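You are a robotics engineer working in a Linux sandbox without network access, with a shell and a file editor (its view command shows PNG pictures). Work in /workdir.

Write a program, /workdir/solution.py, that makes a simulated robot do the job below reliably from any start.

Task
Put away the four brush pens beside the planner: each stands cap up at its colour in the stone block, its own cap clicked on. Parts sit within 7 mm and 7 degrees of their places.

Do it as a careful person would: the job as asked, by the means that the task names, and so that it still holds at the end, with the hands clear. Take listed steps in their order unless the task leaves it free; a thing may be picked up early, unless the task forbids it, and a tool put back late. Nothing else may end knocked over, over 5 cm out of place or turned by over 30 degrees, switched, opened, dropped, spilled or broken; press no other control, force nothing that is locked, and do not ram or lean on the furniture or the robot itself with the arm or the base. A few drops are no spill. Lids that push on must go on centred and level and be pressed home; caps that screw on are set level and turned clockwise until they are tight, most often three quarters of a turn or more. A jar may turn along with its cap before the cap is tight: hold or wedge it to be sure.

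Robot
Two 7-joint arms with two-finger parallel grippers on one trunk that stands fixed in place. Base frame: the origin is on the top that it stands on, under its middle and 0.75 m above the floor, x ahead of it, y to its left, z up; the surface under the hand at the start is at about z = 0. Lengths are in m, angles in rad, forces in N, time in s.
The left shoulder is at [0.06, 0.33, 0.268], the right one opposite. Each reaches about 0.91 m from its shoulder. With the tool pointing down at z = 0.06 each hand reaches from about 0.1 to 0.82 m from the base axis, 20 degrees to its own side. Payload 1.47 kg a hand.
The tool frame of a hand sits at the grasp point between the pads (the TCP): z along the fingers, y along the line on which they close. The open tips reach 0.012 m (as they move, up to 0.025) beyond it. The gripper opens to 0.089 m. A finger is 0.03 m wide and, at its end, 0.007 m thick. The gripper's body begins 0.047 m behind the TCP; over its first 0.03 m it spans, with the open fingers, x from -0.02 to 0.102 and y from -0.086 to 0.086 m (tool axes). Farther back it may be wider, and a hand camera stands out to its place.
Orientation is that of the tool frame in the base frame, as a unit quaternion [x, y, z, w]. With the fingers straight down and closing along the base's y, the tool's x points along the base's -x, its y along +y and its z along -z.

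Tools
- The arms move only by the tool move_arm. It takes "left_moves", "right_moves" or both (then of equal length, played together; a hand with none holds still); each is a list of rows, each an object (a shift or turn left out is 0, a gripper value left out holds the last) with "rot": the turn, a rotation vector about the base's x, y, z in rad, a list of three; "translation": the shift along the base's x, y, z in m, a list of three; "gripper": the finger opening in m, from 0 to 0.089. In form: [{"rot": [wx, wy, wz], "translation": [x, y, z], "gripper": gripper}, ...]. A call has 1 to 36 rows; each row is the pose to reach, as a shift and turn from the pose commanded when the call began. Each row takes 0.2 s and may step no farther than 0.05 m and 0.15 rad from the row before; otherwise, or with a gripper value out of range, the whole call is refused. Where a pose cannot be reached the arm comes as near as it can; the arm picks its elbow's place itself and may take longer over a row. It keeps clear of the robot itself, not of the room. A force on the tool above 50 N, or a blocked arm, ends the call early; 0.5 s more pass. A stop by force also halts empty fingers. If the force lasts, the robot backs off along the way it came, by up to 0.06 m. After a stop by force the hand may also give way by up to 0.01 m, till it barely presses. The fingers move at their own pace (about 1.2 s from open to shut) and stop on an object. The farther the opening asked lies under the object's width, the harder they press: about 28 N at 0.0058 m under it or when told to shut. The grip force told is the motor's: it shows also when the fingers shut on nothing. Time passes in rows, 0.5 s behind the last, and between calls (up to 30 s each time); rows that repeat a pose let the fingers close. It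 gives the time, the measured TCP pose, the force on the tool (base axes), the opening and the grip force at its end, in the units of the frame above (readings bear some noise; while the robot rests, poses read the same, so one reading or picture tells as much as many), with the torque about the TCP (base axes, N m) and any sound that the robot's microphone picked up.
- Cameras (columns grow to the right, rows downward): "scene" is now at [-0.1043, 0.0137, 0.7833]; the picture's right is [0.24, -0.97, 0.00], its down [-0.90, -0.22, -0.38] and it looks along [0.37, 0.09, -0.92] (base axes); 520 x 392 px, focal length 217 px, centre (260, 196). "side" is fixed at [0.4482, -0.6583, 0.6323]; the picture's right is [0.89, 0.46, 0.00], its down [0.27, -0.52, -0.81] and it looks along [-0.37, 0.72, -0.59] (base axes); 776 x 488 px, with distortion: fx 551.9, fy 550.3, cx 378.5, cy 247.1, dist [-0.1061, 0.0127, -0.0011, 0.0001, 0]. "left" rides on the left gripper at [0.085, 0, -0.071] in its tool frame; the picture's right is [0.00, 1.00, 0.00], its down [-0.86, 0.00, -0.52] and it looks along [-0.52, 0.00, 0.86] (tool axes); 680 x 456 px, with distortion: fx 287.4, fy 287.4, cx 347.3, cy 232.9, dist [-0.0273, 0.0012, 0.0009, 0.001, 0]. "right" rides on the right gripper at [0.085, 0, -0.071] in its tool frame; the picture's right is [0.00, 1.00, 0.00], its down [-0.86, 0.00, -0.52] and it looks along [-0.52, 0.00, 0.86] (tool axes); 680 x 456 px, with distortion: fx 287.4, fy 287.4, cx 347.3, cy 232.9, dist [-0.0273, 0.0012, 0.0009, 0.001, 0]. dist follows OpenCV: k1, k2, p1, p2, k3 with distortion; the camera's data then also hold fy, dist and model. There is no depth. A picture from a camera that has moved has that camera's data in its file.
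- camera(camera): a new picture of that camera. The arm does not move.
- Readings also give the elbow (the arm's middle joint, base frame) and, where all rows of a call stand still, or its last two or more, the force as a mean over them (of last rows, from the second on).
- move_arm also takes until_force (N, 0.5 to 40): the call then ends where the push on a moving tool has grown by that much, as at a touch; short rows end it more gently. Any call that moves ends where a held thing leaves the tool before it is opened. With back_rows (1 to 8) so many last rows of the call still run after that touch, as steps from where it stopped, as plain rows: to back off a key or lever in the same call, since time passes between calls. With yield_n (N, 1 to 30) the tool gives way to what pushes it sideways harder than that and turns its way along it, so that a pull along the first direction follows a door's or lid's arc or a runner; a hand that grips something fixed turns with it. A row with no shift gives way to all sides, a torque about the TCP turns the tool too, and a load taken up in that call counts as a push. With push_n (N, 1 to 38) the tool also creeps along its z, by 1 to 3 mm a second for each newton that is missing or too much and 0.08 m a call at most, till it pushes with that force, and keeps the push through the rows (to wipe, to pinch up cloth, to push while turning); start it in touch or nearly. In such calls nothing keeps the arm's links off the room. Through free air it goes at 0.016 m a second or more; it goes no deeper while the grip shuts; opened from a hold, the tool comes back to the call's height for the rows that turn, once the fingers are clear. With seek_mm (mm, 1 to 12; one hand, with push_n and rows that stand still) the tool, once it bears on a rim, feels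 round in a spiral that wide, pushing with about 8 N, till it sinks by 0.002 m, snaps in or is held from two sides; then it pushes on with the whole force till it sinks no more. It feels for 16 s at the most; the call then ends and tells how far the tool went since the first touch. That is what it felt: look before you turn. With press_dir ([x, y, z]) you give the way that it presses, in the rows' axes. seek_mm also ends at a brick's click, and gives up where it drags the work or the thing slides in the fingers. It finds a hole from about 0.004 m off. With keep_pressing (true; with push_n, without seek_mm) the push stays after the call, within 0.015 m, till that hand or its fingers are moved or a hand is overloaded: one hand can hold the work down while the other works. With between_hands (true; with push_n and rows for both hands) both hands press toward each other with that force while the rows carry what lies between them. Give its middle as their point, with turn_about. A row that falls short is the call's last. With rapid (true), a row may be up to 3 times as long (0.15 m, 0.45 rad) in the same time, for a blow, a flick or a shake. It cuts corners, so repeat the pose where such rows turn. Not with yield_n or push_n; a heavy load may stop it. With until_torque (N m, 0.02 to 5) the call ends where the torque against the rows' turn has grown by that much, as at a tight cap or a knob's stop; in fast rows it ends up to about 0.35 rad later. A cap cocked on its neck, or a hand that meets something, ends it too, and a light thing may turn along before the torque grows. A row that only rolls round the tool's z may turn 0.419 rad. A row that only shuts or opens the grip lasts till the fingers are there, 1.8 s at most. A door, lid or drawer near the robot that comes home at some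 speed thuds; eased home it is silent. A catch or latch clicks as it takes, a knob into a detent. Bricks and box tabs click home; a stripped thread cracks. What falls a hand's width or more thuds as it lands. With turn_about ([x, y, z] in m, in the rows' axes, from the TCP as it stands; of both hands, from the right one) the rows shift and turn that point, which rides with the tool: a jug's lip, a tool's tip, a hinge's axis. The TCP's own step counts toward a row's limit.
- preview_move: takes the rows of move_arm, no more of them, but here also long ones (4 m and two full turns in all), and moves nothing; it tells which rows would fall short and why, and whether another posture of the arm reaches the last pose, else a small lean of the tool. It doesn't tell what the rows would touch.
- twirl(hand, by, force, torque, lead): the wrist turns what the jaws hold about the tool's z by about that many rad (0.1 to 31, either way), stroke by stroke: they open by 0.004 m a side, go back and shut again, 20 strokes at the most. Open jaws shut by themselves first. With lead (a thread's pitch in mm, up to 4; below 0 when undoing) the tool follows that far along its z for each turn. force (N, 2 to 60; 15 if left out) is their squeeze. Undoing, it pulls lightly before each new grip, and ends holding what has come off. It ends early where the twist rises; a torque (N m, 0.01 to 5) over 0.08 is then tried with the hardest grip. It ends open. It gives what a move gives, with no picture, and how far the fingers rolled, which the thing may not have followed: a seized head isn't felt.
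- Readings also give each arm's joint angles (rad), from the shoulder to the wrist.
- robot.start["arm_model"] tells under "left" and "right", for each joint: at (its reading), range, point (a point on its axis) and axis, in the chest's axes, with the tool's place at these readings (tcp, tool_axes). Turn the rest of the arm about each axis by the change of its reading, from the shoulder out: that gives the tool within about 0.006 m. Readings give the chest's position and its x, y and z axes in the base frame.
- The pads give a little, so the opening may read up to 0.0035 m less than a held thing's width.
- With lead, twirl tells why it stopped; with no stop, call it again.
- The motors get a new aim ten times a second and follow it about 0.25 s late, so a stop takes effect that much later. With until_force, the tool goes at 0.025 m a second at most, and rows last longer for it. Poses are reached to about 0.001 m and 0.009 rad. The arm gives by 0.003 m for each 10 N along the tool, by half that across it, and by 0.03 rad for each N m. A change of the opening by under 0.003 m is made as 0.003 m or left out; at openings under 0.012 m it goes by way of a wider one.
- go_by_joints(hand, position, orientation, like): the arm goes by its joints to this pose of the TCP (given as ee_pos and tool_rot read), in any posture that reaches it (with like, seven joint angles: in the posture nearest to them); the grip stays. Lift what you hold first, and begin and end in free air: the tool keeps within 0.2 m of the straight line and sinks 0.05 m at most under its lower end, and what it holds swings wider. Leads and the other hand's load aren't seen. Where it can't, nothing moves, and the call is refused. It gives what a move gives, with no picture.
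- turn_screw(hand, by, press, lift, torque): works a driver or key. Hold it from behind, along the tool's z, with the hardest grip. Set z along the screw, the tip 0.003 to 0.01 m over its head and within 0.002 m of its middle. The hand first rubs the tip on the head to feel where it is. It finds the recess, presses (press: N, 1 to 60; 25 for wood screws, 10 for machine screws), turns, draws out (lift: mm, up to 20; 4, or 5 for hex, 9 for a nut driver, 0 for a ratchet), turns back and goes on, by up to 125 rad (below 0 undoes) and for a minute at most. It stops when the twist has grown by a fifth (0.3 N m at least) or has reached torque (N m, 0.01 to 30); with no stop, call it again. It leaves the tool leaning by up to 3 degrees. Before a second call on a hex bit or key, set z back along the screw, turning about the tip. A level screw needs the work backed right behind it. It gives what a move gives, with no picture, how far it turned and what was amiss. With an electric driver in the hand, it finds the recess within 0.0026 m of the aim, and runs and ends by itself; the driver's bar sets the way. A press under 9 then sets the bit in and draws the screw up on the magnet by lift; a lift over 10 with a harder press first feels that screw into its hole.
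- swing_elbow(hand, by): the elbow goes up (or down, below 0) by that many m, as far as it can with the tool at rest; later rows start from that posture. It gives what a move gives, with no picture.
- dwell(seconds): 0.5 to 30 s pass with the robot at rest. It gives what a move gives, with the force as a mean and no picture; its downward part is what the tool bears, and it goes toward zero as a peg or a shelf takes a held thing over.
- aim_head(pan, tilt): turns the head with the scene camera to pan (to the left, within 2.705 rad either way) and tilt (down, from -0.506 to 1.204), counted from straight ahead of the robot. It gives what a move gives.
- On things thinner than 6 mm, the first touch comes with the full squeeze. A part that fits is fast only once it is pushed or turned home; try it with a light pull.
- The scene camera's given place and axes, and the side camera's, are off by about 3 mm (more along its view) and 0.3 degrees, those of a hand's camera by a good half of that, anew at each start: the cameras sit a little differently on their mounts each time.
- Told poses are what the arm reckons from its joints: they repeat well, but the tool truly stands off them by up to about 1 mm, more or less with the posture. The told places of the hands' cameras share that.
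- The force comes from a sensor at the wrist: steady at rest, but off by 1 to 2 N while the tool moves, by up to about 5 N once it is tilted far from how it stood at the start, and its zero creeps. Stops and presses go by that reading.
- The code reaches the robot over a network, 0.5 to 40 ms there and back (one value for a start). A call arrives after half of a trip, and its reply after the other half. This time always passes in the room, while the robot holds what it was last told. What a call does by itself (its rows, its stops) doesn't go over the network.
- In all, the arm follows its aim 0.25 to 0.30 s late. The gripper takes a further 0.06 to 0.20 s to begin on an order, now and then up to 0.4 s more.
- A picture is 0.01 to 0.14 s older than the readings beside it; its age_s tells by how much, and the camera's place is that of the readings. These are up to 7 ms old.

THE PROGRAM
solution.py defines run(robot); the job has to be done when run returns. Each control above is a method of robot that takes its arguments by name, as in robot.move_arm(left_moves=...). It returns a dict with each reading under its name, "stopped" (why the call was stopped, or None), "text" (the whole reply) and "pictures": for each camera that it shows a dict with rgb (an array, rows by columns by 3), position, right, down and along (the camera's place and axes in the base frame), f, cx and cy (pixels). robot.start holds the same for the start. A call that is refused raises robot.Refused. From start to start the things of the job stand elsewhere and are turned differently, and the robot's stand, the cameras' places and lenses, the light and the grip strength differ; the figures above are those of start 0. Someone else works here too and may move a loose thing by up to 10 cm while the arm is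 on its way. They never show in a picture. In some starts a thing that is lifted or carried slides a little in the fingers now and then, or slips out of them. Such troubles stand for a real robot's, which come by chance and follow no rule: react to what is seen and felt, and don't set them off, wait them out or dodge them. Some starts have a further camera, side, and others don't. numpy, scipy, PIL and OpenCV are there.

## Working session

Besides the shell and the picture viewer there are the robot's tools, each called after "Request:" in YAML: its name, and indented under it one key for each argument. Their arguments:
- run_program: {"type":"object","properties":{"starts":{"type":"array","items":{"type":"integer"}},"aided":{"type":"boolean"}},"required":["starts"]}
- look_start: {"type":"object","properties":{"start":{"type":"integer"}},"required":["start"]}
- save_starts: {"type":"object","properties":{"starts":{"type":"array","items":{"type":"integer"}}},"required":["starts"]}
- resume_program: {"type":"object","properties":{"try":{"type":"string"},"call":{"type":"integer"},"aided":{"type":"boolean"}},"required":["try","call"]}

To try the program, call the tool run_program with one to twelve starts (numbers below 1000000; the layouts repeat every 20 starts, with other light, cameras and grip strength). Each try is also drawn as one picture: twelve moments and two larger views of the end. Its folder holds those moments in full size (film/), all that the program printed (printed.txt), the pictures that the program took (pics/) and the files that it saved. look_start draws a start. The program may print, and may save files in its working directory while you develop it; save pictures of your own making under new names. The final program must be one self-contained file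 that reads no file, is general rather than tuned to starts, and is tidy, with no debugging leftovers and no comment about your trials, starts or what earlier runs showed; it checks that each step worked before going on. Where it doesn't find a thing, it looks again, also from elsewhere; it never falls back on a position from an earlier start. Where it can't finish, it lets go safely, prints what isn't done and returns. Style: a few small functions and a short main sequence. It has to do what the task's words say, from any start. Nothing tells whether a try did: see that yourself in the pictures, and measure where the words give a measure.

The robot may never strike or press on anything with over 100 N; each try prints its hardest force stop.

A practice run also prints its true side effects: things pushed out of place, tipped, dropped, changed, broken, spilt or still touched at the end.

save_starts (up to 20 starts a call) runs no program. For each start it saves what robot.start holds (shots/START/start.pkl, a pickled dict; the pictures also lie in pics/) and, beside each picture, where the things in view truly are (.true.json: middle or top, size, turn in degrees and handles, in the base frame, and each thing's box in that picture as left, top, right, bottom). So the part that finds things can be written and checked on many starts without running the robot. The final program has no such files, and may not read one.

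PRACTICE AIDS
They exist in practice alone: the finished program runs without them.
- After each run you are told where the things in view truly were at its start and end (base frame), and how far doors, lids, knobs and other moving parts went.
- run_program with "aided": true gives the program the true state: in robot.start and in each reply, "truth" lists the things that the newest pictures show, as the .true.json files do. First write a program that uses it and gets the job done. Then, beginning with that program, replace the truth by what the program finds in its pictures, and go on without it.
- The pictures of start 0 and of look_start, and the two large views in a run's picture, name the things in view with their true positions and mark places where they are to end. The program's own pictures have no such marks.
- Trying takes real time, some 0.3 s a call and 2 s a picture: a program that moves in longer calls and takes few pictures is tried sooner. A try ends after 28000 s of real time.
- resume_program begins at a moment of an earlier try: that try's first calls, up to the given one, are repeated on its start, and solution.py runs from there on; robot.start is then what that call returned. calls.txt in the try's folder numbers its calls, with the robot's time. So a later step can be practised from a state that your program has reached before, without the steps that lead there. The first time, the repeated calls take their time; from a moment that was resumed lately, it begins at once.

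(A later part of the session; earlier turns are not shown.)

Request:
run_program:
  starts: [35,37,20,21,22,23,24,25]
  aided: true

```text
start 35: the program ran to its end; ended at 469 s after 286 calls; force stops 0; side effects: none; picture: runs/016_start35/film.png
truly, at the start (base frame, m): stone pen block middle [0.192, -0.102, 0.028], turned 96.0 degrees; ochre brush pen middle [0.287, 0.274, 0.005], turned -93.0 degrees; sand brush pen middle [0.288, 0.347, 0.005], turned -110.0 degrees; sage brush pen middle [0.479, -0.04, 0.017], turned 32.0 degrees; rose brush pen middle [0.361, -0.183, 0.005], turned 153.0 degrees; ochre pen cap middle [0.206, 0.145, 0.006], turned -90.0 degrees; sand pen cap middle [0.256, -0.252, 0.006], turned -86.0 degrees; sage pen cap middle [0.337, 0.073, 0.017], turned 169.0 degrees; rose pen cap middle [0.203, 0.205, 0.006], turned -90.0 degrees; left calendar page middle [0.37, 0.155, 0.012], its own corners [[0.248, 0.146, 0.014], [0.332, 0.036, 0.009], [0.494, 0.163, 0.009], [0.407, 0.271, 0.014]], 100% lying open; planner cover middle [0.368, 0.157, 0.007], turned to 177.9 degrees (shut 0.0, open 180.0); binder clip lever middle [0.325, 0.209, 0.015], turned to 32.0 degrees (shut 0.0, open 67.0); wire binder clip middle [0.318, 0.218, 0.002], turned 126.0 degrees; olive highlighter cap middle [0.429, 0.305, 0.006], turned 67.0 degrees; right calendar page middle [0.456, 0.045, 0.013], its own corners [[0.332, 0.036, 0.009], [0.419, -0.071, 0.014], [0.577, 0.054, 0.014], [0.494, 0.163, 0.009]], 100% lying open; planner middle [0.46, 0.042, 0.007], turned -52.0 degrees
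truly, at the end (base frame, m): stone pen block middle [0.192, -0.102, 0.028], turned 96.0 degrees; ochre brush pen middle [0.192, -0.171, 0.102], turned 39.0 degrees; sand brush pen middle [0.188, -0.126, 0.102], turned 111.0 degrees; sage brush pen middle [0.184, -0.08, 0.102], turned 117.0 degrees; rose brush pen middle [0.179, -0.035, 0.102], turned -90.0 degrees; ochre pen cap middle [0.192, -0.171, 0.177], turned -99.0 degrees; sand pen cap middle [0.188, -0.126, 0.177], turned -80.0 degrees; sage pen cap middle [0.184, -0.08, 0.177], turned -46.0 degrees; rose pen cap middle [0.179, -0.035, 0.177], turned -39.0 degrees; print key middle [0.316, -0.582, 0.039], slid to -0.0 (shut 0.0, open 0.002); shopping card middle [0.34, 0.78, 0.0], its own corners [[0.308, 0.835, 0.0], [0.299, 0.731, 0.0], [0.372, 0.724, 0.0], [0.382, 0.829, 0.0]], 100% lying open; swatch card middle [0.26, 0.6, 0.0], its own corners [[0.216, 0.647, 0.0], [0.231, 0.543, 0.0], [0.304, 0.553, 0.0], [0.289, 0.657, 0.0]], 100% lying open; label printer's power key middle [0.316, -0.534, 0.039], slid to -0.0 (shut 0.0, open 0.002); label printer middle [0.36, -0.56, 0.018], turned -90.0 degrees; ink pad lid middle [0.399, 0.6, 0.014], turned to -0.0 degrees (shut 0.0, open 175.0); cassette flap middle [0.39, -0.56, 0.035], turned to -0.0 degrees (shut 0.0, open 110.0)
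truly, parts that move: planner cover turns from 0 (shut) to 180 (open) degrees: 177.9 at the start, 177.9 to 177.9 on the way, 177.9 at the end; binder clip lever turns from 0 (shut) to 67 (open) degrees: 32 at the start, 32 to 32.9 on the way, 32.3 at the end; print key slides from 0 (shut) to 2 (open) mm: -0 at the start, -0 to -0 on the way, -0 at the end; label printer's power key slides from 0 (shut) to 2 (open) mm: -0 at the start, -0 to -0 on the way, -0 at the end; cassette flap turns from 0 (shut) to 110 (open) degrees: -0 at the start, -0 to -0 on the way, -0 at the end; binder clip lever turns from 0 (shut) to 68 (open) degrees: 31.4 at the start, 31.4 to 31.4 on the way, 31.4 at the end; ink pad lid turns from 0 (shut) to 175 (open) degrees: -0 at the start, -0 to -0 on the way, -0 at the end; binder clip lever turns from 0 (shut) to 67 (open) degrees: 32 at the start, 32 to 32.9 on the way, 32.9 at the end

start 37: the program ran to its end; ended at 437 s after 271 calls; force stops 0; side effects: none; picture: runs/016_start37/film.png
truly, at the start (base frame, m): stone pen block middle [0.206, -0.114, 0.028], turned -109.0 degrees; ochre brush pen middle [0.287, 0.274, 0.005], turned -93.0 degrees; sand brush pen middle [0.324, 0.31, 0.005], turned -114.0 degrees; sage brush pen middle [0.418, -0.054, 0.017], turned 13.0 degrees; rose brush pen middle [0.344, -0.18, 0.005], turned 152.0 degrees; ochre pen cap middle [0.206, 0.145, 0.006], turned -90.0 degrees; sand pen cap middle [0.251, -0.285, 0.006], turned -90.0 degrees; sage pen cap middle [0.32, 0.099, 0.017], turned 151.0 degrees; rose pen cap middle [0.198, 0.213, 0.006], turned -92.0 degrees; left calendar page middle [0.377, 0.166, 0.012], its own corners [[0.259, 0.196, 0.014],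 [0.303, 0.066, 0.009], [0.497, 0.134, 0.009], [0.449, 0.264, 0.014]], 100% lying open; planner cover middle [0.376, 0.168, 0.007], turned to 177.9 degrees (shut 0.0, open 180.0); right calendar page middle [0.423, 0.034, 0.013], its own corners [[0.303, 0.065, 0.009], [0.351, -0.064, 0.014], [0.541, 0.004, 0.014], [0.497, 0.134, 0.009]], 100% lying open; review page middle [0.423, 0.034, 0.012], its own corners [[0.303, 0.065, 0.009], [0.351, -0.064, 0.014], [0.541, 0.004, 0.014], [0.497, 0.134, 0.009]], 100% lying open; binder clip lever middle [0.351, 0.231, 0.015], turned to 32.3 degrees (shut 0.0, open 67.0); blush highlighter cap middle [0.669, -0.213, 0.122], turned 0.0 degrees; planner middle [0.426, 0.03, 0.007], turned -70.0 degrees
truly, at the end (base frame, m): stone pen block middle [0.206, -0.114, 0.028], turned -109.0 degrees; ochre brush pen middle [0.235, -0.051, 0.102], turned 130.0 degrees; sand brush pen middle [0.22, -0.094, 0.102], turned 70.0 degrees; sage brush pen middle [0.206, -0.138, 0.102], turned 101.0 degrees; rose brush pen middle [0.191, -0.181, 0.102], turned -88.0 degrees; ochre pen cap middle [0.235, -0.051, 0.177], turned -70.0 degrees; sand pen cap middle [0.22, -0.094, 0.177], turned -100.0 degrees; sage pen cap middle [0.206, -0.138, 0.177], turned -89.0 degrees; rose pen cap middle [0.191, -0.181, 0.177], turned -99.0 degrees; shopping card middle [0.34, 0.78, 0.0], its own corners [[0.308, 0.835, 0.0], [0.299, 0.731, 0.0], [0.372, 0.724, 0.0], [0.382, 0.829, 0.0]], 100% lying open; print key middle [0.316, -0.582, 0.039], slid to -0.0 (shut 0.0, open 0.002); swatch card middle [0.26, 0.6, 0.0], its own corners [[0.216, 0.647, 0.0], [0.231, 0.543, 0.0], [0.304, 0.553, 0.0], [0.289, 0.657, 0.0]], 100% lying open; label printer's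 power key middle [0.316, -0.534, 0.039], slid to -0.0 (shut 0.0, open 0.002); ink pad lid middle [0.399, 0.6, 0.014], turned to -0.0 degrees (shut 0.0, open 175.0); label printer middle [0.36, -0.56, 0.018], turned -90.0 degrees; cassette flap middle [0.39, -0.56, 0.035], turned to -0.0 degrees (shut 0.0, open 110.0)
truly, parts that move: planner cover turns from 0 (shut) to 180 (open) degrees: 177.9 at the start, 177.9 to 178 on the way, 177.9 at the end; binder clip lever turns from 0 (shut) to 67 (open) degrees: 32.3 at the start, 32.3 to 33.7 on the way, 32.9 at the end; print key slides from 0 (shut) to 2 (open) mm: -0 at the start, -0 to -0 on the way, -0 at the end; label printer's power key slides from 0 (shut) to 2 (open) mm: -0 at the start, -0 to -0 on the way, -0 at the end; cassette flap turns from 0 (shut) to 110 (open) degrees: -0 at the start, -0 to -0 on the way, -0 at the end; binder clip lever turns from 0 (shut) to 68 (open) degrees: 31.4 at the start, 31.4 to 31.4 on the way, 31.4 at the end; ink pad lid turns from 0 (shut) to 175 (open) degrees: -0 at the start, -0 to -0 on the way, -0 at the end; punch plunger slides from 0 (shut) to 7 (open) mm: -0 at the start, -0 to -0 on the way, -0 at the end

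start 20: the program ran to its end; ended at 1341 s after 632 calls; force stops 0; side effects: none; picture: runs/016_start20/film.png
truly, at the start (base frame, m): stone pen block middle [0.143, -0.087, 0.028], turned 110.0 degrees; ochre brush pen middle [0.237, 0.324, 0.005], turned -93.0 degrees; sand brush pen middle [0.274, 0.36, 0.005], turned -114.0 degrees; sage brush pen middle [0.414, -0.009, 0.017], turned 6.0 degrees; rose brush pen middle [0.291, -0.13, 0.005], turned 149.0 degrees; ochre pen cap middle [0.156, 0.195, 0.006], turned -90.0 degrees; sand pen cap middle [0.201, -0.235, 0.006], turned -90.0 degrees; sage pen cap middle [0.336, 0.155, 0.017], turned 143.0 degrees; rose pen cap middle [0.165, 0.27, 0.006], turned -95.0 degrees; sepia fineliner cap middle [0.619, -0.137, 0.122], turned 0.0 degrees; blush highlighter cap middle [0.619, -0.163, 0.122], turned 0.0 degrees; black fineliner cap middle [0.619, -0.111, 0.122], turned 0.0 degrees; left calendar page middle [0.401, 0.214, 0.012], its own corners [[0.288, 0.259, 0.014], [0.315, 0.124, 0.009], [0.516, 0.168, 0.009], [0.485, 0.302, 0.014]], 100% lying open; binder clip lever middle [0.384, 0.282, 0.015], turned to 32.4 degrees (shut 0.0, open 67.0); planner cover middle [0.401, 0.217, 0.007], turned to 177.9 degrees (shut 0.0, open 180.0); bookmark ribbon middle [0.281, 0.124, 0.002], its own corners [[0.314, 0.125, 0.006], [0.313, 0.134, 0.006], [0.248, 0.123, 0.0], [0.25, 0.114, 0.0]], 100% lying open
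truly, at the end (base frame, m): stone pen block middle [0.143, -0.087, 0.028], turned 110.0 degrees; ochre brush pen middle [0.16, -0.154, 0.102], turned 40.0 degrees; sand brush pen middle [0.145, -0.111, 0.102], turned 109.0 degrees; sage brush pen middle [0.129, -0.068, 0.102], turned 141.0 degrees; rose brush pen middle [0.113, -0.024, 0.102], turned -78.0 degrees; ochre pen cap middle [0.159, 0.2, 0.006], turned -89.0 degrees; sand pen cap middle [0.145, -0.111, 0.177], turned -71.0 degrees; sage pen cap middle [0.129, -0.067, 0.177], turned -69.0 degrees; rose pen cap middle [0.113, -0.024, 0.177], turned -70.0 degrees; ink pad lid middle [0.349, 0.65, 0.014], turned to -0.0 degrees (shut 0.0, open 175.0); sepia ink pad middle [0.35, 0.65, 0.006], turned -90.0 degrees; swatch card middle [0.21, 0.65, 0.0], its own corners [[0.166, 0.697, 0.0], [0.181, 0.593, 0.0], [0.254, 0.603, 0.0], [0.239, 0.707, 0.0]], 100% lying open; shopping card middle [0.29, 0.83, 0.0], its own corners [[0.258, 0.885, 0.0], [0.249, 0.781, 0.0], [0.322, 0.774, 0.0], [0.332, 0.879, 0.0]], 100% lying open; 'to do' stamp middle [0.438, 0.702, 0.017], turned -78.0 degrees; print key middle [0.266, -0.532, 0.039], slid to -0.0 (shut 0.0, open 0.002); punch plunger middle [0.442, 0.85, 0.043], slid to -0.0 (shut 0.0, open 0.007)
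truly, parts that move: binder clip lever turns from 0 (shut) to 67 (open) degrees: 32.4 at the start, 32.2 to 33.8 on the way, 32.2 at the end; planner cover turns from 0 (shut) to 180 (open) degrees: 177.9 at the start, 177.9 to 177.9 on the way, 177.9 at the end; print key slides from 0 (shut) to 2 (open) mm: -0 at the start, -0 to -0 on the way, -0 at the end; cassette flap turns from 0 (shut) to 110 (open) degrees: -0 at the start, -0 to -0 on the way, -0 at the end; label printer's power key slides from 0 (shut) to 2 (open) mm: -0 at the start, -0 to -0 on the way, -0 at the end; binder clip lever turns from 0 (shut) to 68 (open) degrees: 31.4 at the start, 31.4 to 31.4 on the way, 31.4 at the end; ink pad lid turns from 0 (shut) to 175 (open) degrees: -0 at the start, -0 to -0 on the way, -0 at the end; punch plunger slides from 0 (shut) to 7 (open) mm: -0 at the start, -0 to -0 on the way, -0 at the end
222 Trying again: the ochre pen is not to be seen in its hole.
281 Trying again: the ochre pen is not to be seen in its hole.
390 Trying again: the ochre pen is not to be seen in its hole.
448 Trying again: the ochre pen is not to be seen in its hole.
506 Trying again: the ochre pen is not to be seen in its hole.
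563 Trying again: the ochre pen is not to be seen in its hole.
621 Trying again: the ochre pen is not to be seen in its hole.
631 Not done: pen of ochre.
631 Not done: cap of ochre.

start 21: the program ran to its end; ended at 456 s after 293 calls; force stops 0; side effects: none; picture: runs/016_start21/film.png
truly, at the start (base frame, m): stone pen block middle [0.186, -0.125, 0.028], turned 120.0 degrees; ochre brush pen middle [0.295, 0.265, 0.005], turned -88.0 degrees; sand brush pen middle [0.324, 0.31, 0.005], turned -114.0 degrees; sage brush pen middle [0.428, -0.078, 0.017], turned 2.0 degrees; rose brush pen middle [0.367, -0.167, 0.005], turned 154.0 degrees; ochre pen cap middle [0.226, 0.129, 0.006], turned -85.0 degrees; sand pen cap middle [0.251, -0.285, 0.006], turned -90.0 degrees; sage pen cap middle [0.363, 0.091, 0.017], turned 139.0 degrees; rose pen cap middle [0.206, 0.22, 0.006], turned -90.0 degrees; left calendar page middle [0.433, 0.145, 0.012], its own corners [[0.324, 0.199, 0.014], [0.34, 0.062, 0.009], [0.544, 0.09, 0.009], [0.524, 0.226, 0.014]], 100% lying open; binder clip lever middle [0.421, 0.214, 0.015], turned to 32.2 degrees (shut 0.0, open 67.0); planner cover middle [0.432, 0.148, 0.007], turned to 177.9 degrees (shut 0.0, open 180.0); wire binder clip middle [0.42, 0.225, 0.002], turned 95.0 degrees; right calendar page middle [0.452, 0.007, 0.013], its own corners [[0.34, 0.062, 0.009], [0.361, -0.074, 0.014], [0.561, -0.047, 0.014], [0.544, 0.09, 0.009]], 100% lying open; olive highlighter cap middle [0.429, 0.305, 0.006], turned 67.0 degrees; planner middle [0.454, 0.002, 0.007], turned -82.0 degrees
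truly, at the end (base frame, m): stone pen block middle [0.186, -0.125, 0.028], turned 120.0 degrees; ochre brush pen middle [0.214, -0.188, 0.102], turned 40.0 degrees; sand brush pen middle [0.191, -0.148, 0.102], turned 110.0 degrees; sage brush pen middle [0.169, -0.108, 0.102], turned 151.0 degrees; rose brush pen middle [0.146, -0.069, 0.102], turned -70.0 degrees; ochre pen cap middle [0.214, -0.188, 0.177], turned -99.0 degrees; sand pen cap middle [0.191, -0.148, 0.177], turned -61.0 degrees; sage pen cap middle [0.169, -0.108, 0.177], turned -58.0 degrees; rose pen cap middle [0.146, -0.069, 0.177], turned -60.0 degrees; shopping card middle [0.34, 0.78, 0.0], its own corners [[0.308, 0.835, 0.0], [0.299, 0.731, 0.0], [0.372, 0.724, 0.0], [0.382, 0.829, 0.0]], 100% lying open; print key middle [0.316, -0.582, 0.039], slid to -0.0 (shut 0.0, open 0.002); swatch card middle [0.26, 0.6, 0.0], its own corners [[0.216, 0.647, 0.0], [0.231, 0.543, 0.0], [0.304, 0.553, 0.0], [0.289, 0.657, 0.0]], 100% lying open; label printer's power key middle [0.316, -0.534, 0.039], slid to -0.0 (shut 0.0, open 0.002); ink pad lid middle [0.399, 0.6, 0.014], turned to -0.0 degrees (shut 0.0, open 175.0); label printer middle [0.36, -0.56, 0.018], turned -90.0 degrees; cassette flap middle [0.39, -0.56, 0.035], turned to -0.0 degrees (shut 0.0, open 110.0)
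truly, parts that move: binder clip lever turns from 0 (shut) to 67 (open) degrees: 32.2 at the start, 32 to 34.1 on the way, 34.1 at the end; planner cover turns from 0 (shut) to 180 (open) degrees: 177.9 at the start, 177.9 to 178 on the way, 177.9 at the end; print key slides from 0 (shut) to 2 (open) mm: -0 at the start, -0 to -0 on the way, -0 at the end; label printer's power key slides from 0 (shut) to 2 (open) mm: -0 at the start, -0 to -0 on the way, -0 at the end; cassette flap turns from 0 (shut) to 110 (open) degrees: -0 at the start, -0 to -0 on the way, -0 at the end; binder clip lever turns from 0 (shut) to 68 (open) degrees: 31.4 at the start, 31.4 to 31.4 on the way, 31.4 at the end; ink pad lid turns from 0 (shut) to 175 (open) degrees: -0 at the start, -0 to -0 on the way, -0 at the end; punch plunger slides from 0 (shut) to 7 (open) mm: -0 at the start, -0 to -0 on the way, -0 at the end

start 22: the program ran to its end; ended at 428 s after 271 calls; force stops 0; side effects: none; picture: runs/016_start22/film.png
truly, at the start (base frame, m): stone pen block middle [0.184, -0.097, 0.028], turned 109.0 degrees; ochre brush pen middle [0.292, 0.277, 0.005], turned -90.0 degrees; sand brush pen middle [0.324, 0.31, 0.005], turned -114.0 degrees; sage brush pen middle [0.461, -0.072, 0.017], turned 19.0 degrees; rose brush pen middle [0.367, -0.167, 0.005], turned 154.0 degrees; ochre pen cap middle [0.219, 0.143, 0.006], turned -86.0 degrees; sand pen cap middle [0.251, -0.285, 0.006], turned -90.0 degrees; sage pen cap middle [0.348, 0.071, 0.017], turned 156.0 degrees; rose pen cap middle [0.206, 0.22, 0.006], turned -90.0 degrees; binder clip lever middle [0.366, 0.205, 0.015], turned to 32.8 degrees (shut 0.0, open 67.0); left calendar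 page middle [0.398, 0.143, 0.012], its own corners [[0.278, 0.162, 0.014], [0.335, 0.036, 0.009], [0.521, 0.123, 0.009], [0.461, 0.247, 0.014]], 100% lying open; planner cover middle [0.397, 0.145, 0.007], turned to 177.9 degrees (shut 0.0, open 180.0); wire binder clip middle [0.362, 0.216, 0.002], turned 113.0 degrees; bookmark ribbon middle [0.302, 0.028, 0.002], its own corners [[0.334, 0.037, 0.006], [0.33, 0.045, 0.006], [0.269, 0.02, 0.0], [0.273, 0.012, 0.0]], 100% lying open; right calendar page middle [0.457, 0.016, 0.013], its own corners [[0.335, 0.036, 0.009], [0.395, -0.088, 0.014], [0.578, -0.002, 0.014], [0.521, 0.123, 0.009]], 100% lying open; olive highlighter cap middle [0.429, 0.305, 0.006], turned 67.0 degrees
truly, at the end (base frame, m): stone pen block middle [0.184, -0.097, 0.028], turned 109.0 degrees; ochre brush pen middle [0.2, -0.165, 0.102], turned 40.0 degrees; sand brush pen middle [0.184, -0.122, 0.102], turned 110.0 degrees; sage brush pen middle [0.17, -0.078, 0.102], turned 140.0 degrees; rose brush pen middle [0.154, -0.034, 0.102], turned -71.0 degrees; ochre pen cap middle [0.2, -0.165, 0.177], turned -110.0 degrees; sand pen cap middle [0.184, -0.122, 0.177], turned -71.0 degrees; sage pen cap middle [0.17, -0.078, 0.177], turned -69.0 degrees; rose pen cap middle [0.154, -0.034, 0.177], turned -70.0 degrees; shopping card middle [0.34, 0.78, 0.0], its own corners [[0.308, 0.835, 0.0], [0.299, 0.731, 0.0], [0.372, 0.724, 0.0], [0.382, 0.829, 0.0]], 100% lying open; print key middle [0.316, -0.582, 0.039], slid to -0.0 (shut 0.0, open 0.002); swatch card middle [0.26, 0.6, 0.0], its own corners [[0.216, 0.647, 0.0], [0.231, 0.543, 0.0], [0.304, 0.553, 0.0], [0.289, 0.657, 0.0]], 100% lying open; label printer's power key middle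 [0.316, -0.534, 0.039], slid to -0.0 (shut 0.0, open 0.002); label printer middle [0.36, -0.56, 0.018], turned -90.0 degrees; ink pad lid middle [0.399, 0.6, 0.014], turned to -0.0 degrees (shut 0.0, open 175.0); cassette flap middle [0.39, -0.56, 0.035], turned to -0.0 degrees (shut 0.0, open 110.0)
truly, parts that move: binder clip lever turns from 0 (shut) to 67 (open) degrees: 32.8 at the start, 32.2 to 34.1 on the way, 32.2 at the end; planner cover turns from 0 (shut) to 180 (open) degrees: 177.9 at the start, 177.9 to 177.9 on the way, 177.9 at the end; print key slides from 0 (shut) to 2 (open) mm: -0 at the start, -0 to -0 on the way, -0 at the end; label printer's power key slides from 0 (shut) to 2 (open) mm: -0 at the start, -0 to -0 on the way, -0 at the end; cassette flap turns from 0 (shut) to 110 (open) degrees: -0 at the start, -0 to -0 on the way, -0 at the end; binder clip lever turns from 0 (shut) to 68 (open) degrees: 31.4 at the start, 31.4 to 31.4 on the way, 31.4 at the end; ink pad lid turns from 0 (shut) to 175 (open) degrees: -0 at the start, -0 to -0 on the way, -0 at the end; punch plunger slides from 0 (shut) to 7 (open) mm: -0 at the start, -0 to -0 on the way, -0 at the end

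start 23: the program ran to its end; ended at 698 s after 404 calls; force stops 0; side effects: none; picture: runs/016_start23/film.png
truly, at the start (base frame, m): stone pen block middle [0.195, -0.137, 0.028], turned 116.0 degrees; ochre brush pen middle [0.287, 0.225, 0.005], turned -93.0 degrees; sand brush pen middle [0.266, 0.301, 0.005], turned -108.0 degrees; sage brush pen middle [0.448, -0.121, 0.017], turned 9.0 degrees; rose brush pen middle [0.349, -0.228, 0.005], turned 149.0 degrees; ochre pen cap middle [0.206, 0.095, 0.006], turned -90.0 degrees; sand pen cap middle [0.257, -0.299, 0.006], turned -84.0 degrees; sage pen cap middle [0.362, 0.039, 0.017], turned 146.0 degrees; rose pen cap middle [0.222, 0.172, 0.006], turned -95.0 degrees; print key middle [0.316, -0.632, 0.039], slid to -0.0 (shut 0.0, open 0.002); label printer's power key middle [0.316, -0.584, 0.039], slid to -0.0 (shut 0.0, open 0.002); cassette flap middle [0.39, -0.61, 0.035], turned to -0.0 degrees (shut 0.0, open 110.0); label printer middle [0.36, -0.61, 0.018], turned -90.0 degrees; misspelt label middle [0.245, -0.59, 0.0], turned -66.0 degrees; left calendar page middle [0.424, 0.101, 0.012], its own corners [[0.309, 0.141, 0.014], [0.343, 0.007, 0.009], [0.542, 0.061, 0.009], [0.504, 0.193, 0.014]], 100% lying open; planner cover middle [0.424, 0.104, 0.007], turned to 177.9 degrees (shut 0.0, open 180.0)
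truly, at the end (base frame, m): stone pen block middle [0.129, -0.155, 0.028], turned 118.0 degrees; ochre brush pen middle [0.156, -0.219, 0.102], turned 70.0 degrees; sand brush pen middle [0.133, -0.179, 0.102], turned 110.0 degrees; sage brush pen middle [0.112, -0.138, 0.102], turned 147.0 degrees; rose brush pen middle [0.09, -0.097, 0.102], turned -71.0 degrees; ochre pen cap middle [0.156, -0.219, 0.177], turned -169.0 degrees; sand pen cap middle [0.133, -0.179, 0.177], turned -60.0 degrees; sage pen cap middle [0.112, -0.138, 0.177], turned -18.0 degrees; rose pen cap middle [0.09, -0.097, 0.177], turned -59.0 degrees; print key middle [0.316, -0.632, 0.039], slid to -0.0 (shut 0.0, open 0.002); shopping card middle [0.34, 0.73, 0.0], its own corners [[0.308, 0.786, 0.0], [0.299, 0.681, 0.0], [0.372, 0.674, 0.0], [0.381, 0.779, 0.0]], 100% lying open; label printer's power key middle [0.316, -0.584, 0.039], slid to -0.0 (shut 0.0, open 0.002); label printer middle [0.36, -0.61, 0.018], turned -90.0 degrees; cassette flap middle [0.39, -0.61, 0.035], turned to -0.0 degrees (shut 0.0, open 110.0); misspelt label middle [0.245, -0.59, 0.0], turned -66.0 degrees; punch plunger middle [0.492, 0.75, 0.043], slid to -0.0 (shut 0.0, open 0.007)
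truly, parts that move: print key slides from 0 (shut) to 2 (open) mm: -0 at the start, -0 to -0 on the way, -0 at the end; label printer's power key slides from 0 (shut) to 2 (open) mm: -0 at the start, -0 to -0 on the way, -0 at the end; cassette flap turns from 0 (shut) to 110 (open) degrees: -0 at the start, -0 to -0 on the way, -0 at the end; planner cover turns from 0 (shut) to 180 (open) degrees: 177.9 at the start, 177.9 to 177.9 on the way, 177.9 at the end; binder clip lever turns from 0 (shut) to 68 (open) degrees: 31.4 at the start, 31.4 to 31.4 on the way, 31.4 at the end; punch plunger slides from 0 (shut) to 7 (open) mm: -0 at the start, -0 to -0 on the way, -0 at the end; ink pad lid turns from 0 (shut) to 175 (open) degrees: -0 at the start, -0 to -0 on the way, -0 at the end; binder clip lever turns from 0 (shut) to 67 (open) degrees: 32.5 at the start, 32 to 32.5 on the way, 32.4 at the end
216 Trying again: the cap does not click.
281 Trying again: the cap does not click.

start 24: the program ran to its end; ended at 495 s after 287 calls; force stops 0; side effects: none; picture: runs/016_start24/film.png
truly, at the start (base frame, m): stone pen block middle [0.196, -0.228, 0.028], turned -76.0 degrees; ochre brush pen middle [0.287, 0.174, 0.005], turned -93.0 degrees; sand brush pen middle [0.324, 0.21, 0.005], turned -114.0 degrees; sage brush pen middle [0.432, -0.184, 0.017], turned 7.0 degrees; rose brush pen middle [0.367, -0.267, 0.005], turned 154.0 degrees; ochre pen cap middle [0.206, 0.045, 0.006], turned -90.0 degrees; sand pen cap middle [0.251, -0.385, 0.006], turned -90.0 degrees; sage pen cap middle [0.352, -0.021, 0.017], turned 144.0 degrees; rose pen cap middle [0.206, 0.12, 0.006], turned -90.0 degrees; label printer's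 power key middle [0.316, -0.634, 0.039], slid to -0.0 (shut 0.0, open 0.002); cassette flap middle [0.39, -0.66, 0.035], turned to -0.0 degrees (shut 0.0, open 110.0); print key middle [0.316, -0.682, 0.039], slid to -0.0 (shut 0.0, open 0.002); label printer middle [0.36, -0.66, 0.018], turned -90.0 degrees; 2B pencil middle [0.516, -0.518, 0.004], turned -92.0 degrees; HB pencil middle [0.516, -0.485, 0.004], turned -90.0 degrees; eraser middle [0.23, -0.47, 0.006], turned -70.0 degrees
truly, at the end (base frame, m): stone pen block middle [0.196, -0.228, 0.028], turned -76.0 degrees; ochre brush pen middle [0.185, -0.159, 0.102], turned 161.0 degrees; sand brush pen middle [0.197, -0.204, 0.102], turned 133.0 degrees; sage brush pen middle [0.208, -0.249, 0.102], turned 127.0 degrees; rose brush pen middle [0.219, -0.293, 0.102], turned -71.0 degrees; ochre pen cap middle [0.185, -0.159, 0.177], turned -30.0 degrees; sand pen cap middle [0.197, -0.204, 0.177], turned -79.0 degrees; sage pen cap middle [0.208, -0.249, 0.177], turned -70.0 degrees; rose pen cap middle [0.219, -0.293, 0.177], turned -79.0 degrees; print key middle [0.316, -0.682, 0.039], slid to -0.0 (shut 0.0, open 0.002); label printer's power key middle [0.316, -0.634, 0.039], slid to -0.0 (shut 0.0, open 0.002); label printer middle [0.36, -0.66, 0.018], turned -90.0 degrees; cassette flap middle [0.39, -0.66, 0.035], turned to -0.0 degrees (shut 0.0, open 110.0); shopping card middle [0.34, 0.68, 0.0], its own corners [[0.308, 0.735, 0.0], [0.299, 0.631, 0.0], [0.372, 0.624, 0.0], [0.382, 0.729, 0.0]], 100% lying open; misspelt label middle [0.245, -0.64, 0.0], turned -66.0 degrees; punch plunger middle [0.492, 0.7, 0.043], slid to -0.0 (shut 0.0, open 0.007)
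truly, parts that move: label printer's power key slides from 0 (shut) to 2 (open) mm: -0 at the start, -0 to -0 on the way, -0 at the end; cassette flap turns from 0 (shut) to 110 (open) degrees: -0 at the start, -0 to -0 on the way, -0 at the end; print key slides from 0 (shut) to 2 (open) mm: -0 at the start, -0 to -0 on the way, -0 at the end; binder clip lever turns from 0 (shut) to 67 (open) degrees: 32.4 at the start, 32.1 to 32.4 on the way, 32.2 at the end; punch plunger slides from 0 (shut) to 7 (open) mm: -0 at the start, -0 to -0 on the way, -0 at the end; binder clip lever turns from 0 (shut) to 68 (open) degrees: 31.4 at the start, 31.4 to 31.4 on the way, 31.4 at the end; planner cover turns from 0 (shut) to 180 (open) degrees: 177.9 at the start, 177.9 to 177.9 on the way, 177.9 at the end; ink pad lid turns from 0 (shut) to 175 (open) degrees: -0 at the start, -0 to -0 on the way, -0 at the end

start 25: the program ran to its end; ended at 1289 s after 601 calls; force stops 0; side effects: none; picture: runs/016_start25/film.png
truly, at the start (base frame, m): stone pen block middle [0.206, -0.094, 0.028], turned -80.0 degrees; ochre brush pen middle [0.287, 0.274, 0.005], turned -93.0 degrees; sand brush pen middle [0.324, 0.31, 0.005], turned -114.0 degrees; sage brush pen middle [0.424, -0.068, 0.017], turned 14.0 degrees; rose brush pen middle [0.357, -0.177, 0.005], turned 151.0 degrees; ochre pen cap middle [0.206, 0.145, 0.006], turned -90.0 degrees; sand pen cap middle [0.251, -0.285, 0.006], turned -90.0 degrees; sage pen cap middle [0.324, 0.083, 0.017], turned 152.0 degrees; rose pen cap middle [0.216, 0.218, 0.006], turned -93.0 degrees; left calendar page middle [0.38, 0.151, 0.012], its own corners [[0.261, 0.18, 0.014], [0.307, 0.05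, 0.009], [0.5, 0.122, 0.009], [0.45, 0.25, 0.014]], 100% lying open; binder clip lever middle [0.353, 0.216, 0.015], turned to 32.3 degrees (shut 0.0, open 67.0); planner cover middle [0.379, 0.153, 0.007], turned to 177.9 degrees (shut 0.0, open 180.0); wire binder clip middle [0.35, 0.227, 0.002], turned 108.0 degrees; olive highlighter cap middle [0.429, 0.305, 0.006], turned 67.0 degrees; right calendar page middle [0.428, 0.02, 0.013], its own corners [[0.307, 0.05, 0.009], [0.357, -0.079, 0.014], [0.546, -0.008, 0.014], [0.5, 0.121, 0.009]], 100% lying open; planner middle [0.431, 0.017, 0.007], turned -70.0 degrees
truly, at the end (base frame, m): stone pen block middle [0.206, -0.094, 0.028], turned -80.0 degrees; ochre brush pen middle [0.201, -0.025, 0.102], turned 129.0 degrees; sand brush pen middle [0.209, -0.071, 0.102], turned 120.0 degrees; sage brush pen middle [0.217, -0.116, 0.102], turned 130.0 degrees; rose brush pen middle [0.225, -0.161, 0.102], turned -61.0 degrees; ochre pen cap middle [0.201, -0.025, 0.177], turned -7.0 degrees; sand pen cap middle [0.335, -0.305, 0.006], turned -154.0 degrees; sage pen cap middle [0.322, 0.08, 0.017], turned 155.0 degrees; rose pen cap middle [0.225, -0.161, 0.177], turned -70.0 degrees; print key middle [0.316, -0.582, 0.039], slid to -0.0 (shut 0.0, open 0.002); shopping card middle [0.34, 0.78, 0.0], its own corners [[0.308, 0.835, 0.0], [0.299, 0.731, 0.0], [0.372, 0.724, 0.0], [0.382, 0.829, 0.0]], 100% lying open; swatch card middle [0.26, 0.6, 0.0], its own corners [[0.216, 0.647, 0.0], [0.231, 0.543, 0.0], [0.304, 0.553, 0.0], [0.289, 0.657, 0.0]], 100% lying open; label printer's power key middle [0.316, -0.534, 0.039], slid to -0.0 (shut 0.0, open 0.002); label printer middle [0.36, -0.56, 0.018],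 turned -90.0 degrees; ink pad lid middle [0.399, 0.6, 0.014], turned to -0.0 degrees (shut 0.0, open 175.0); cassette flap middle [0.39, -0.56, 0.035], turned to -0.0 degrees (shut 0.0, open 110.0)
truly, parts that move: binder clip lever turns from 0 (shut) to 67 (open) degrees: 32.3 at the start, 31.9 to 34.2 on the way, 32.3 at the end; planner cover turns from 0 (shut) to 180 (open) degrees: 177.9 at the start, 177.9 to 178 on the way, 177.9 at the end; print key slides from 0 (shut) to 2 (open) mm: -0 at the start, -0 to -0 on the way, -0 at the end; label printer's power key slides from 0 (shut) to 2 (open) mm: -0 at the start, -0 to -0 on the way, -0 at the end; cassette flap turns from 0 (shut) to 110 (open) degrees: -0 at the start, -0 to -0 on the way, -0 at the end; binder clip lever turns from 0 (shut) to 68 (open) degrees: 31.4 at the start, 31.4 to 31.4 on the way, 31.4 at the end; ink pad lid turns from 0 (shut) to 175 (open) degrees: -0 at the start, -0 to -0 on the way, -0 at the end; punch plunger slides from 0 (shut) to 7 (open) mm: -0 at the start, -0 to -0 on the way, -0 at the end
100 Trying again: the sand pen is not to be seen in its hole.
165 Trying again: the sand pen is not to be seen in its hole.
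306 Trying again: the sage pen is not to be seen in its hole.
365 Trying again: the sage pen is not to be seen in its hole.
472 Trying again: the left hand fell short: stopped in row 4 (left hand): the held thing left the tool; the commanded pose is now the measured one.
533 Trying again: the sage pen is not to be seen in its hole.
591 Trying again: the sage pen is not to be seen in its hole.
601 Not done: pen of sage, sand.
601 Not done: cap of sage, sand.
```

```bash
cd /workdir; ls; wc -l src/*.py; cat src/a_head.py src/b_arm.py
```

```text
__pycache__
base0.py
build.sh
common.py
devlib.py
ev_block.py
ev_cap.py
ev_entry.py
ev_rods.py
ev_slide.py
exp.py
feas.py
kin0.py
ld.py
mont.py
new1.py
new2.py
pc.pkl
pc.py
pc2.py
pc3.py
pics
runs
shots
show.py
sol.py
solution.py
src
src_v1
start0
t.py
t2.py
v
vis0.py
   56 src/a_head.py
  150 src/b_arm.py
  373 src/c_see.py
   82 src/d_paths.py
  332 src/e_job.py
   56 src/z_dev.py
 1049 total
"""Stand the four brush pens in the stone block, each at its colour, and click their caps on."""
import itertools
from dataclasses import dataclass

import cv2
import numpy as np
from numpy.lib.stride_tricks import sliding_window_view
from scipy import ndimage
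from scipy.optimize import least_squares, linear_sum_assignment
from scipy.spatial.transform import Rotation

UP = np.array([0.0, 0.0, 1.0])

# The things, in m.
BLOCK_TOP = 0.056
HOLE_ROW = 0.045 * (np.arange(4) - 1.5)
PEN_LENGTH, CAP_LENGTH = 0.179, 0.048
HALF_LENGTH = {"pen": PEN_LENGTH / 2, "cap": CAP_LENGTH / 2}
CAP_CORNERS = 0.0132  # the six-sided cap's width, gripped as it lies
CAPPED_TOP = 0.201
DESK_DEPTH = 0.63  # the stores at the back of the desk are left alone

# The hand, in its tool frame.
CAMERA = np.array([0.085, 0.0, -0.071])
GAZE = np.array([-0.52, 0.0, 0.854])
GRIP_DEPTH = 0.02  # of a rod's axis, taken with the fingers' ends down on the desk
WIDE = 0.089
FINGER_EDGES = 0.001 * np.array([  # round an open finger's outline as the camera sees it; y counts from the pad
    [[15.2, 7.3, -3], [15.2, 7.3, 9]], [[14.2, 6, 11.3], [14.2, 2, 11.3]],
    [[11, 0.6, 11.7], [-11, 0.6, 11.7]], [[-14.9, 0.2, 6], [-14.9, 0.2, -20]]])


class Trouble(Exception):
    """A step did not work out and has to be tried again."""


def unit(v):
    return v / np.linalg.norm(v, axis=-1, keepdims=True)


def heading(angle):
    return np.array([np.cos(angle), np.sin(angle), 0.0])


def frame(x, z):
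    """Axes (as columns) with x as given and z as near to the given one as may be."""
    x = unit(np.asarray(x, float))
    y = unit(np.cross(z, x))
    return np.column_stack([x, y, np.cross(x, y)])


def pitched(rot, pitch, roll=0.0):
    """Tool axes turned about their y (fingers toward the camera's side), after a roll about their x."""
    return rot @ Rotation.from_euler("XY", [roll, pitch]).as_matrix()


# ---------------------------------------------------------------- the arms

class Hand:
    """One arm: its readings, its moves and a kinematic model to choose postures with."""

    def __init__(self, robot, name):
        self.robot, self.name = robot, name
        model, chest = robot.start["arm_model"][name], np.array(robot.start["chest position"])
        self.zero = np.array(model["at"])
        self.low, self.high = np.array(model["range"]).T
        self.pivots, self.axes = np.array(model["point"]) + chest, unit(np.array(model["axis"]))
        self.tcp = np.array(model["tcp"]) + chest
        self.tool = Rotation.from_matrix(np.transpose(model["tool_axes"])).as_matrix()
        self.base = self.pivots[0] * [1, 1, 0]
        self.read(robot.start)
        self.eye = CAMERA
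        self.move(grip=WIDE)
        self.eye = CAMERA + mount_error(self.picture(), self)

    def read(self, reply):
        self.pos = np.array(reply[self.name + "_ee_pos"])
        self.rot = Rotation.from_quat(reply[self.name + "_tool_rot"]).as_matrix()
        self.joints = np.array(reply[self.name + "_joint angles"])
        self.width = reply[self.name + "_width"]
        return reply

    def holds(self):
        return 0.0085 < self.width < 0.016

    def keep_hold(self):
        if not self.holds():
            raise Trouble(f"the {self.name} hand is empty")

    def picture(self):
        pic = self.robot.camera(camera=self.name)["pictures"][self.name]
        return {**pic, "position": self.pos + self.rot @ self.eye}

    def move(self, pos=None, rot=None, grip=None, step=0.04, **options):
        """Go along a straight line and settle; returns the reply of the last call made."""
        shift = np.zeros(3) if pos is None else pos - self.pos
        turn = np.zeros(3) if rot is None else Rotation.from_matrix(rot @ self.rot.T).as_rotvec()
        count = max(1, int(np.ceil(max(np.linalg.norm(shift) / step, np.linalg.norm(turn) / 0.13))))
        for first in range(0, count, 35):
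            rows = [{"translation": (shift * i / count).tolist(), "rot": (turn * i / count).tolist()}
                    for i in range(1, min(35, count - first) + 1)]
            if grip is not None:
                rows[0]["gripper"] = grip
            reply = self.read(self.robot.move_arm(**{self.name + "_moves": rows + rows[-1:]}, **options))
            if reply["stopped"]:
                break
        return reply

    def go(self, pos, rot=None, grip=None):
        """A straight move through free air that has to arrive."""
        reply = self.move(pos, rot, grip)
        if reply["stopped"] or np.linalg.norm(self.pos - pos) > 0.008:
            raise Trouble(f"the {self.name} hand fell short: {reply['stopped']}")

    def forward(self, joints):
        """Tool place, tool axes, pivots and joint axes for each row of joint angles."""
        rot, shift = np.tile(np.eye(3), (len(joints), 1, 1)), np.zeros((len(joints), 3))
        pivots, axes = [], []
        for pivot, axis, angle in zip(self.pivots, self.axes, (joints - self.zero).T):
            pivots.append(rot @ pivot + shift)
            axes.append(rot @ axis)
            rot = Rotation.from_rotvec(axes[-1] * angle[:, None]).as_matrix() @ rot
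            shift = pivots[-1] - rot @ pivot
        return rot @ self.tcp + shift, rot @ self.tool, np.stack(pivots, 1), np.stack(axes, 1)

    def inverse(self, pos, rot, joints, rounds):
        """Damped least squares from each row of joint angles; also tells which rows arrived."""
        for _ in range(rounds):
            at, turned, pivots, axes = self.forward(joints)
            error = np.hstack([pos - at, 0.3 * Rotation.from_matrix(rot @ turned.transpose(0, 2, 1)).as_rotvec()])
            jac = np.concatenate([np.cross(axes, at[:, None] - pivots), 0.3 * axes], 2)
            step = (jac @ np.linalg.solve(jac.transpose(0, 2, 1) @ jac + 4e-4 * np.eye(6), error[..., None]))[..., 0]
            step /= np.maximum(1, np.abs(step).max(1, keepdims=True) / 0.4)
            joints = np.clip(joints + step, self.low, self.high)
        return joints, np.linalg.norm(error, axis=1) < 0.002

    def clearance(self, joints, posts, opening, held=0.0):
        """The least gap between the arm, as a string of balls, and the upright posts, for each row of angles."""
        at, rot, pivots, _ = self.forward(joints)
        y = opening / 2
        half = np.array([[0.009, y + 0.003, 0.018, 0.006], [-0.009, y + 0.003, 0.018, 0.006],
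                         [0, y + 0.005, 0.003, 0.0095], [0, y + 0.01, -0.022, 0.009], [0, y + 0.022, -0.038, 0.009],
                         [0, 0.65 * y + 0.046, -0.05, 0.011], [0, 0.024, -0.075, 0.03], [held, 0, 0.018, 0.004]])
        tool = np.vstack([half, half * [-1, -1, 1, 1],
                          [[0.087, 0, -0.075, 0.028], [0, 0, -0.12, 0.05], [0, 0, -0.17, 0.045], [0, 0, -0.235, 0.05]]])
        shoulder, elbow, wrist, flange = pivots[:, 1], pivots[:, 3], pivots[:, 4], pivots[:, 6]
        arm = np.stack([0.3 * shoulder + 0.7 * elbow, elbow, (2 * elbow + wrist) / 3, (elbow + 2 * wrist) / 3,
                        wrist, (wrist + flange) / 2], 1)
        balls = np.concatenate([at[:, None] + tool[:, :3] @ rot.transpose(0, 2, 1), arm], 1)
        radii = np.concatenate([tool[:, 3], [0.07, 0.08, 0.06, 0.055, 0.055, 0.045]])
        beside = np.linalg.norm(balls[:, :, None, :2] - posts[:, :2], axis=-1) - posts[:, 2]
        beyond = np.maximum(posts[:, 3] - balls[..., 2:], balls[..., 2:] - posts[:, 4])
        gaps = np.hypot(np.maximum(beside, 0), np.maximum(beyond, 0)).min(-1)
        return (np.minimum(gaps, np.where(radii > 0.02, balls[..., 2], 1)) - radii).min(1)

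    def plan(self, paths, posts, held=0.0):
        """Rate paths, each a list of (place, axes, opening). Gives the best rating (above 0 is feasible),
        that path's index, and the joint angles in which to begin it."""
        tries, chance = 16, np.random.default_rng(0)
        places, rots, openings = (np.repeat([[pose[k] for pose in path] for path in paths], tries, 0) for k in range(3))
        joints = chance.uniform([-0.7, -0.5, -0.9, 1.2, -1.2, 0.7, -2.8], [0.7, 0.8, 0.9, 2.8, 1.2, 2.0, 2.8],
                                (len(places), 7))
        wrists = places[:, -1] - 0.24 * rots[:, -1, :, 2] - self.base
        joints[:, 0] += self.axes[0, 2] * np.arctan2(wrists[:, 1], wrists[:, 0])
        rating = np.ones(len(joints))
        for k in reversed(range(places.shape[1])):
            last = k == places.shape[1] - 1
            joints, arrived = self.inverse(places[:, k], rots[:, k], joints, 40 if last else 12)
            spare = np.minimum(np.minimum(joints - self.low, self.high - joints).min(1), joints[:, 5] - 0.05)
            gap = self.clearance(joints, posts, openings[0, k], held)
            rating = np.minimum.reduce([rating, np.where(arrived, 1, -1), (spare - 0.03) / 0.3, (gap - 0.003) / 0.04])
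            if last:
                slouch = np.abs(joints[:, 2]) + np.abs(joints[:, 4]) / 2
        rating = np.where(rating > 0, rating / (1 + 0.3 * slouch), rating)
        return rating.max(), rating.argmax() // tries, joints[rating.argmax()]

    def travel(self, goal, posts, held=0.0):
        """Swing by the joints into a posture, leaning the arm back midway if that clears the posts better."""
        blend = np.linspace(0, 1, 12)[1:-1, None]

        def gap(via):
            line = np.vstack([self.joints + blend * (via - self.joints), via, via + blend * (goal - via)])
            return min(self.clearance(line, posts, self.width, held).min(), 0.04)

        vias = [(self.joints + goal) / 2 - [0, lean, 0, bend, 0, 0, 0] for lean in (0, 0.2, 0.4) for bend in (0, 0.3)]
        best = int(np.argmax([gap(via) for via in vias]))
        if gap(vias[best]) < 0.005:
            raise Trouble(f"no clear way for the {self.name} arm")
        for posture in [vias[best], goal] if best else [goal]:
            self.swing(posture)

    def swing(self, goal, splits=2):
        pos, rot, _, _ = self.forward(goal[None])
        try:
            reply = self.read(self.robot.go_by_joints(
                hand=self.name, position=pos[0].tolist(), like=goal.tolist(),
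                orientation=Rotation.from_matrix(rot[0]).as_quat().tolist()))
        except self.robot.Refused as refusal:
            if not splits:
                raise Trouble(f"the {self.name} arm cannot swing there: {refusal}")
            self.swing((self.joints + goal) / 2, splits - 1)
            return self.swing(goal, splits - 1)
        if reply["stopped"]:
            raise Trouble(f"the {self.name} arm was stopped: {reply['stopped']}")
```

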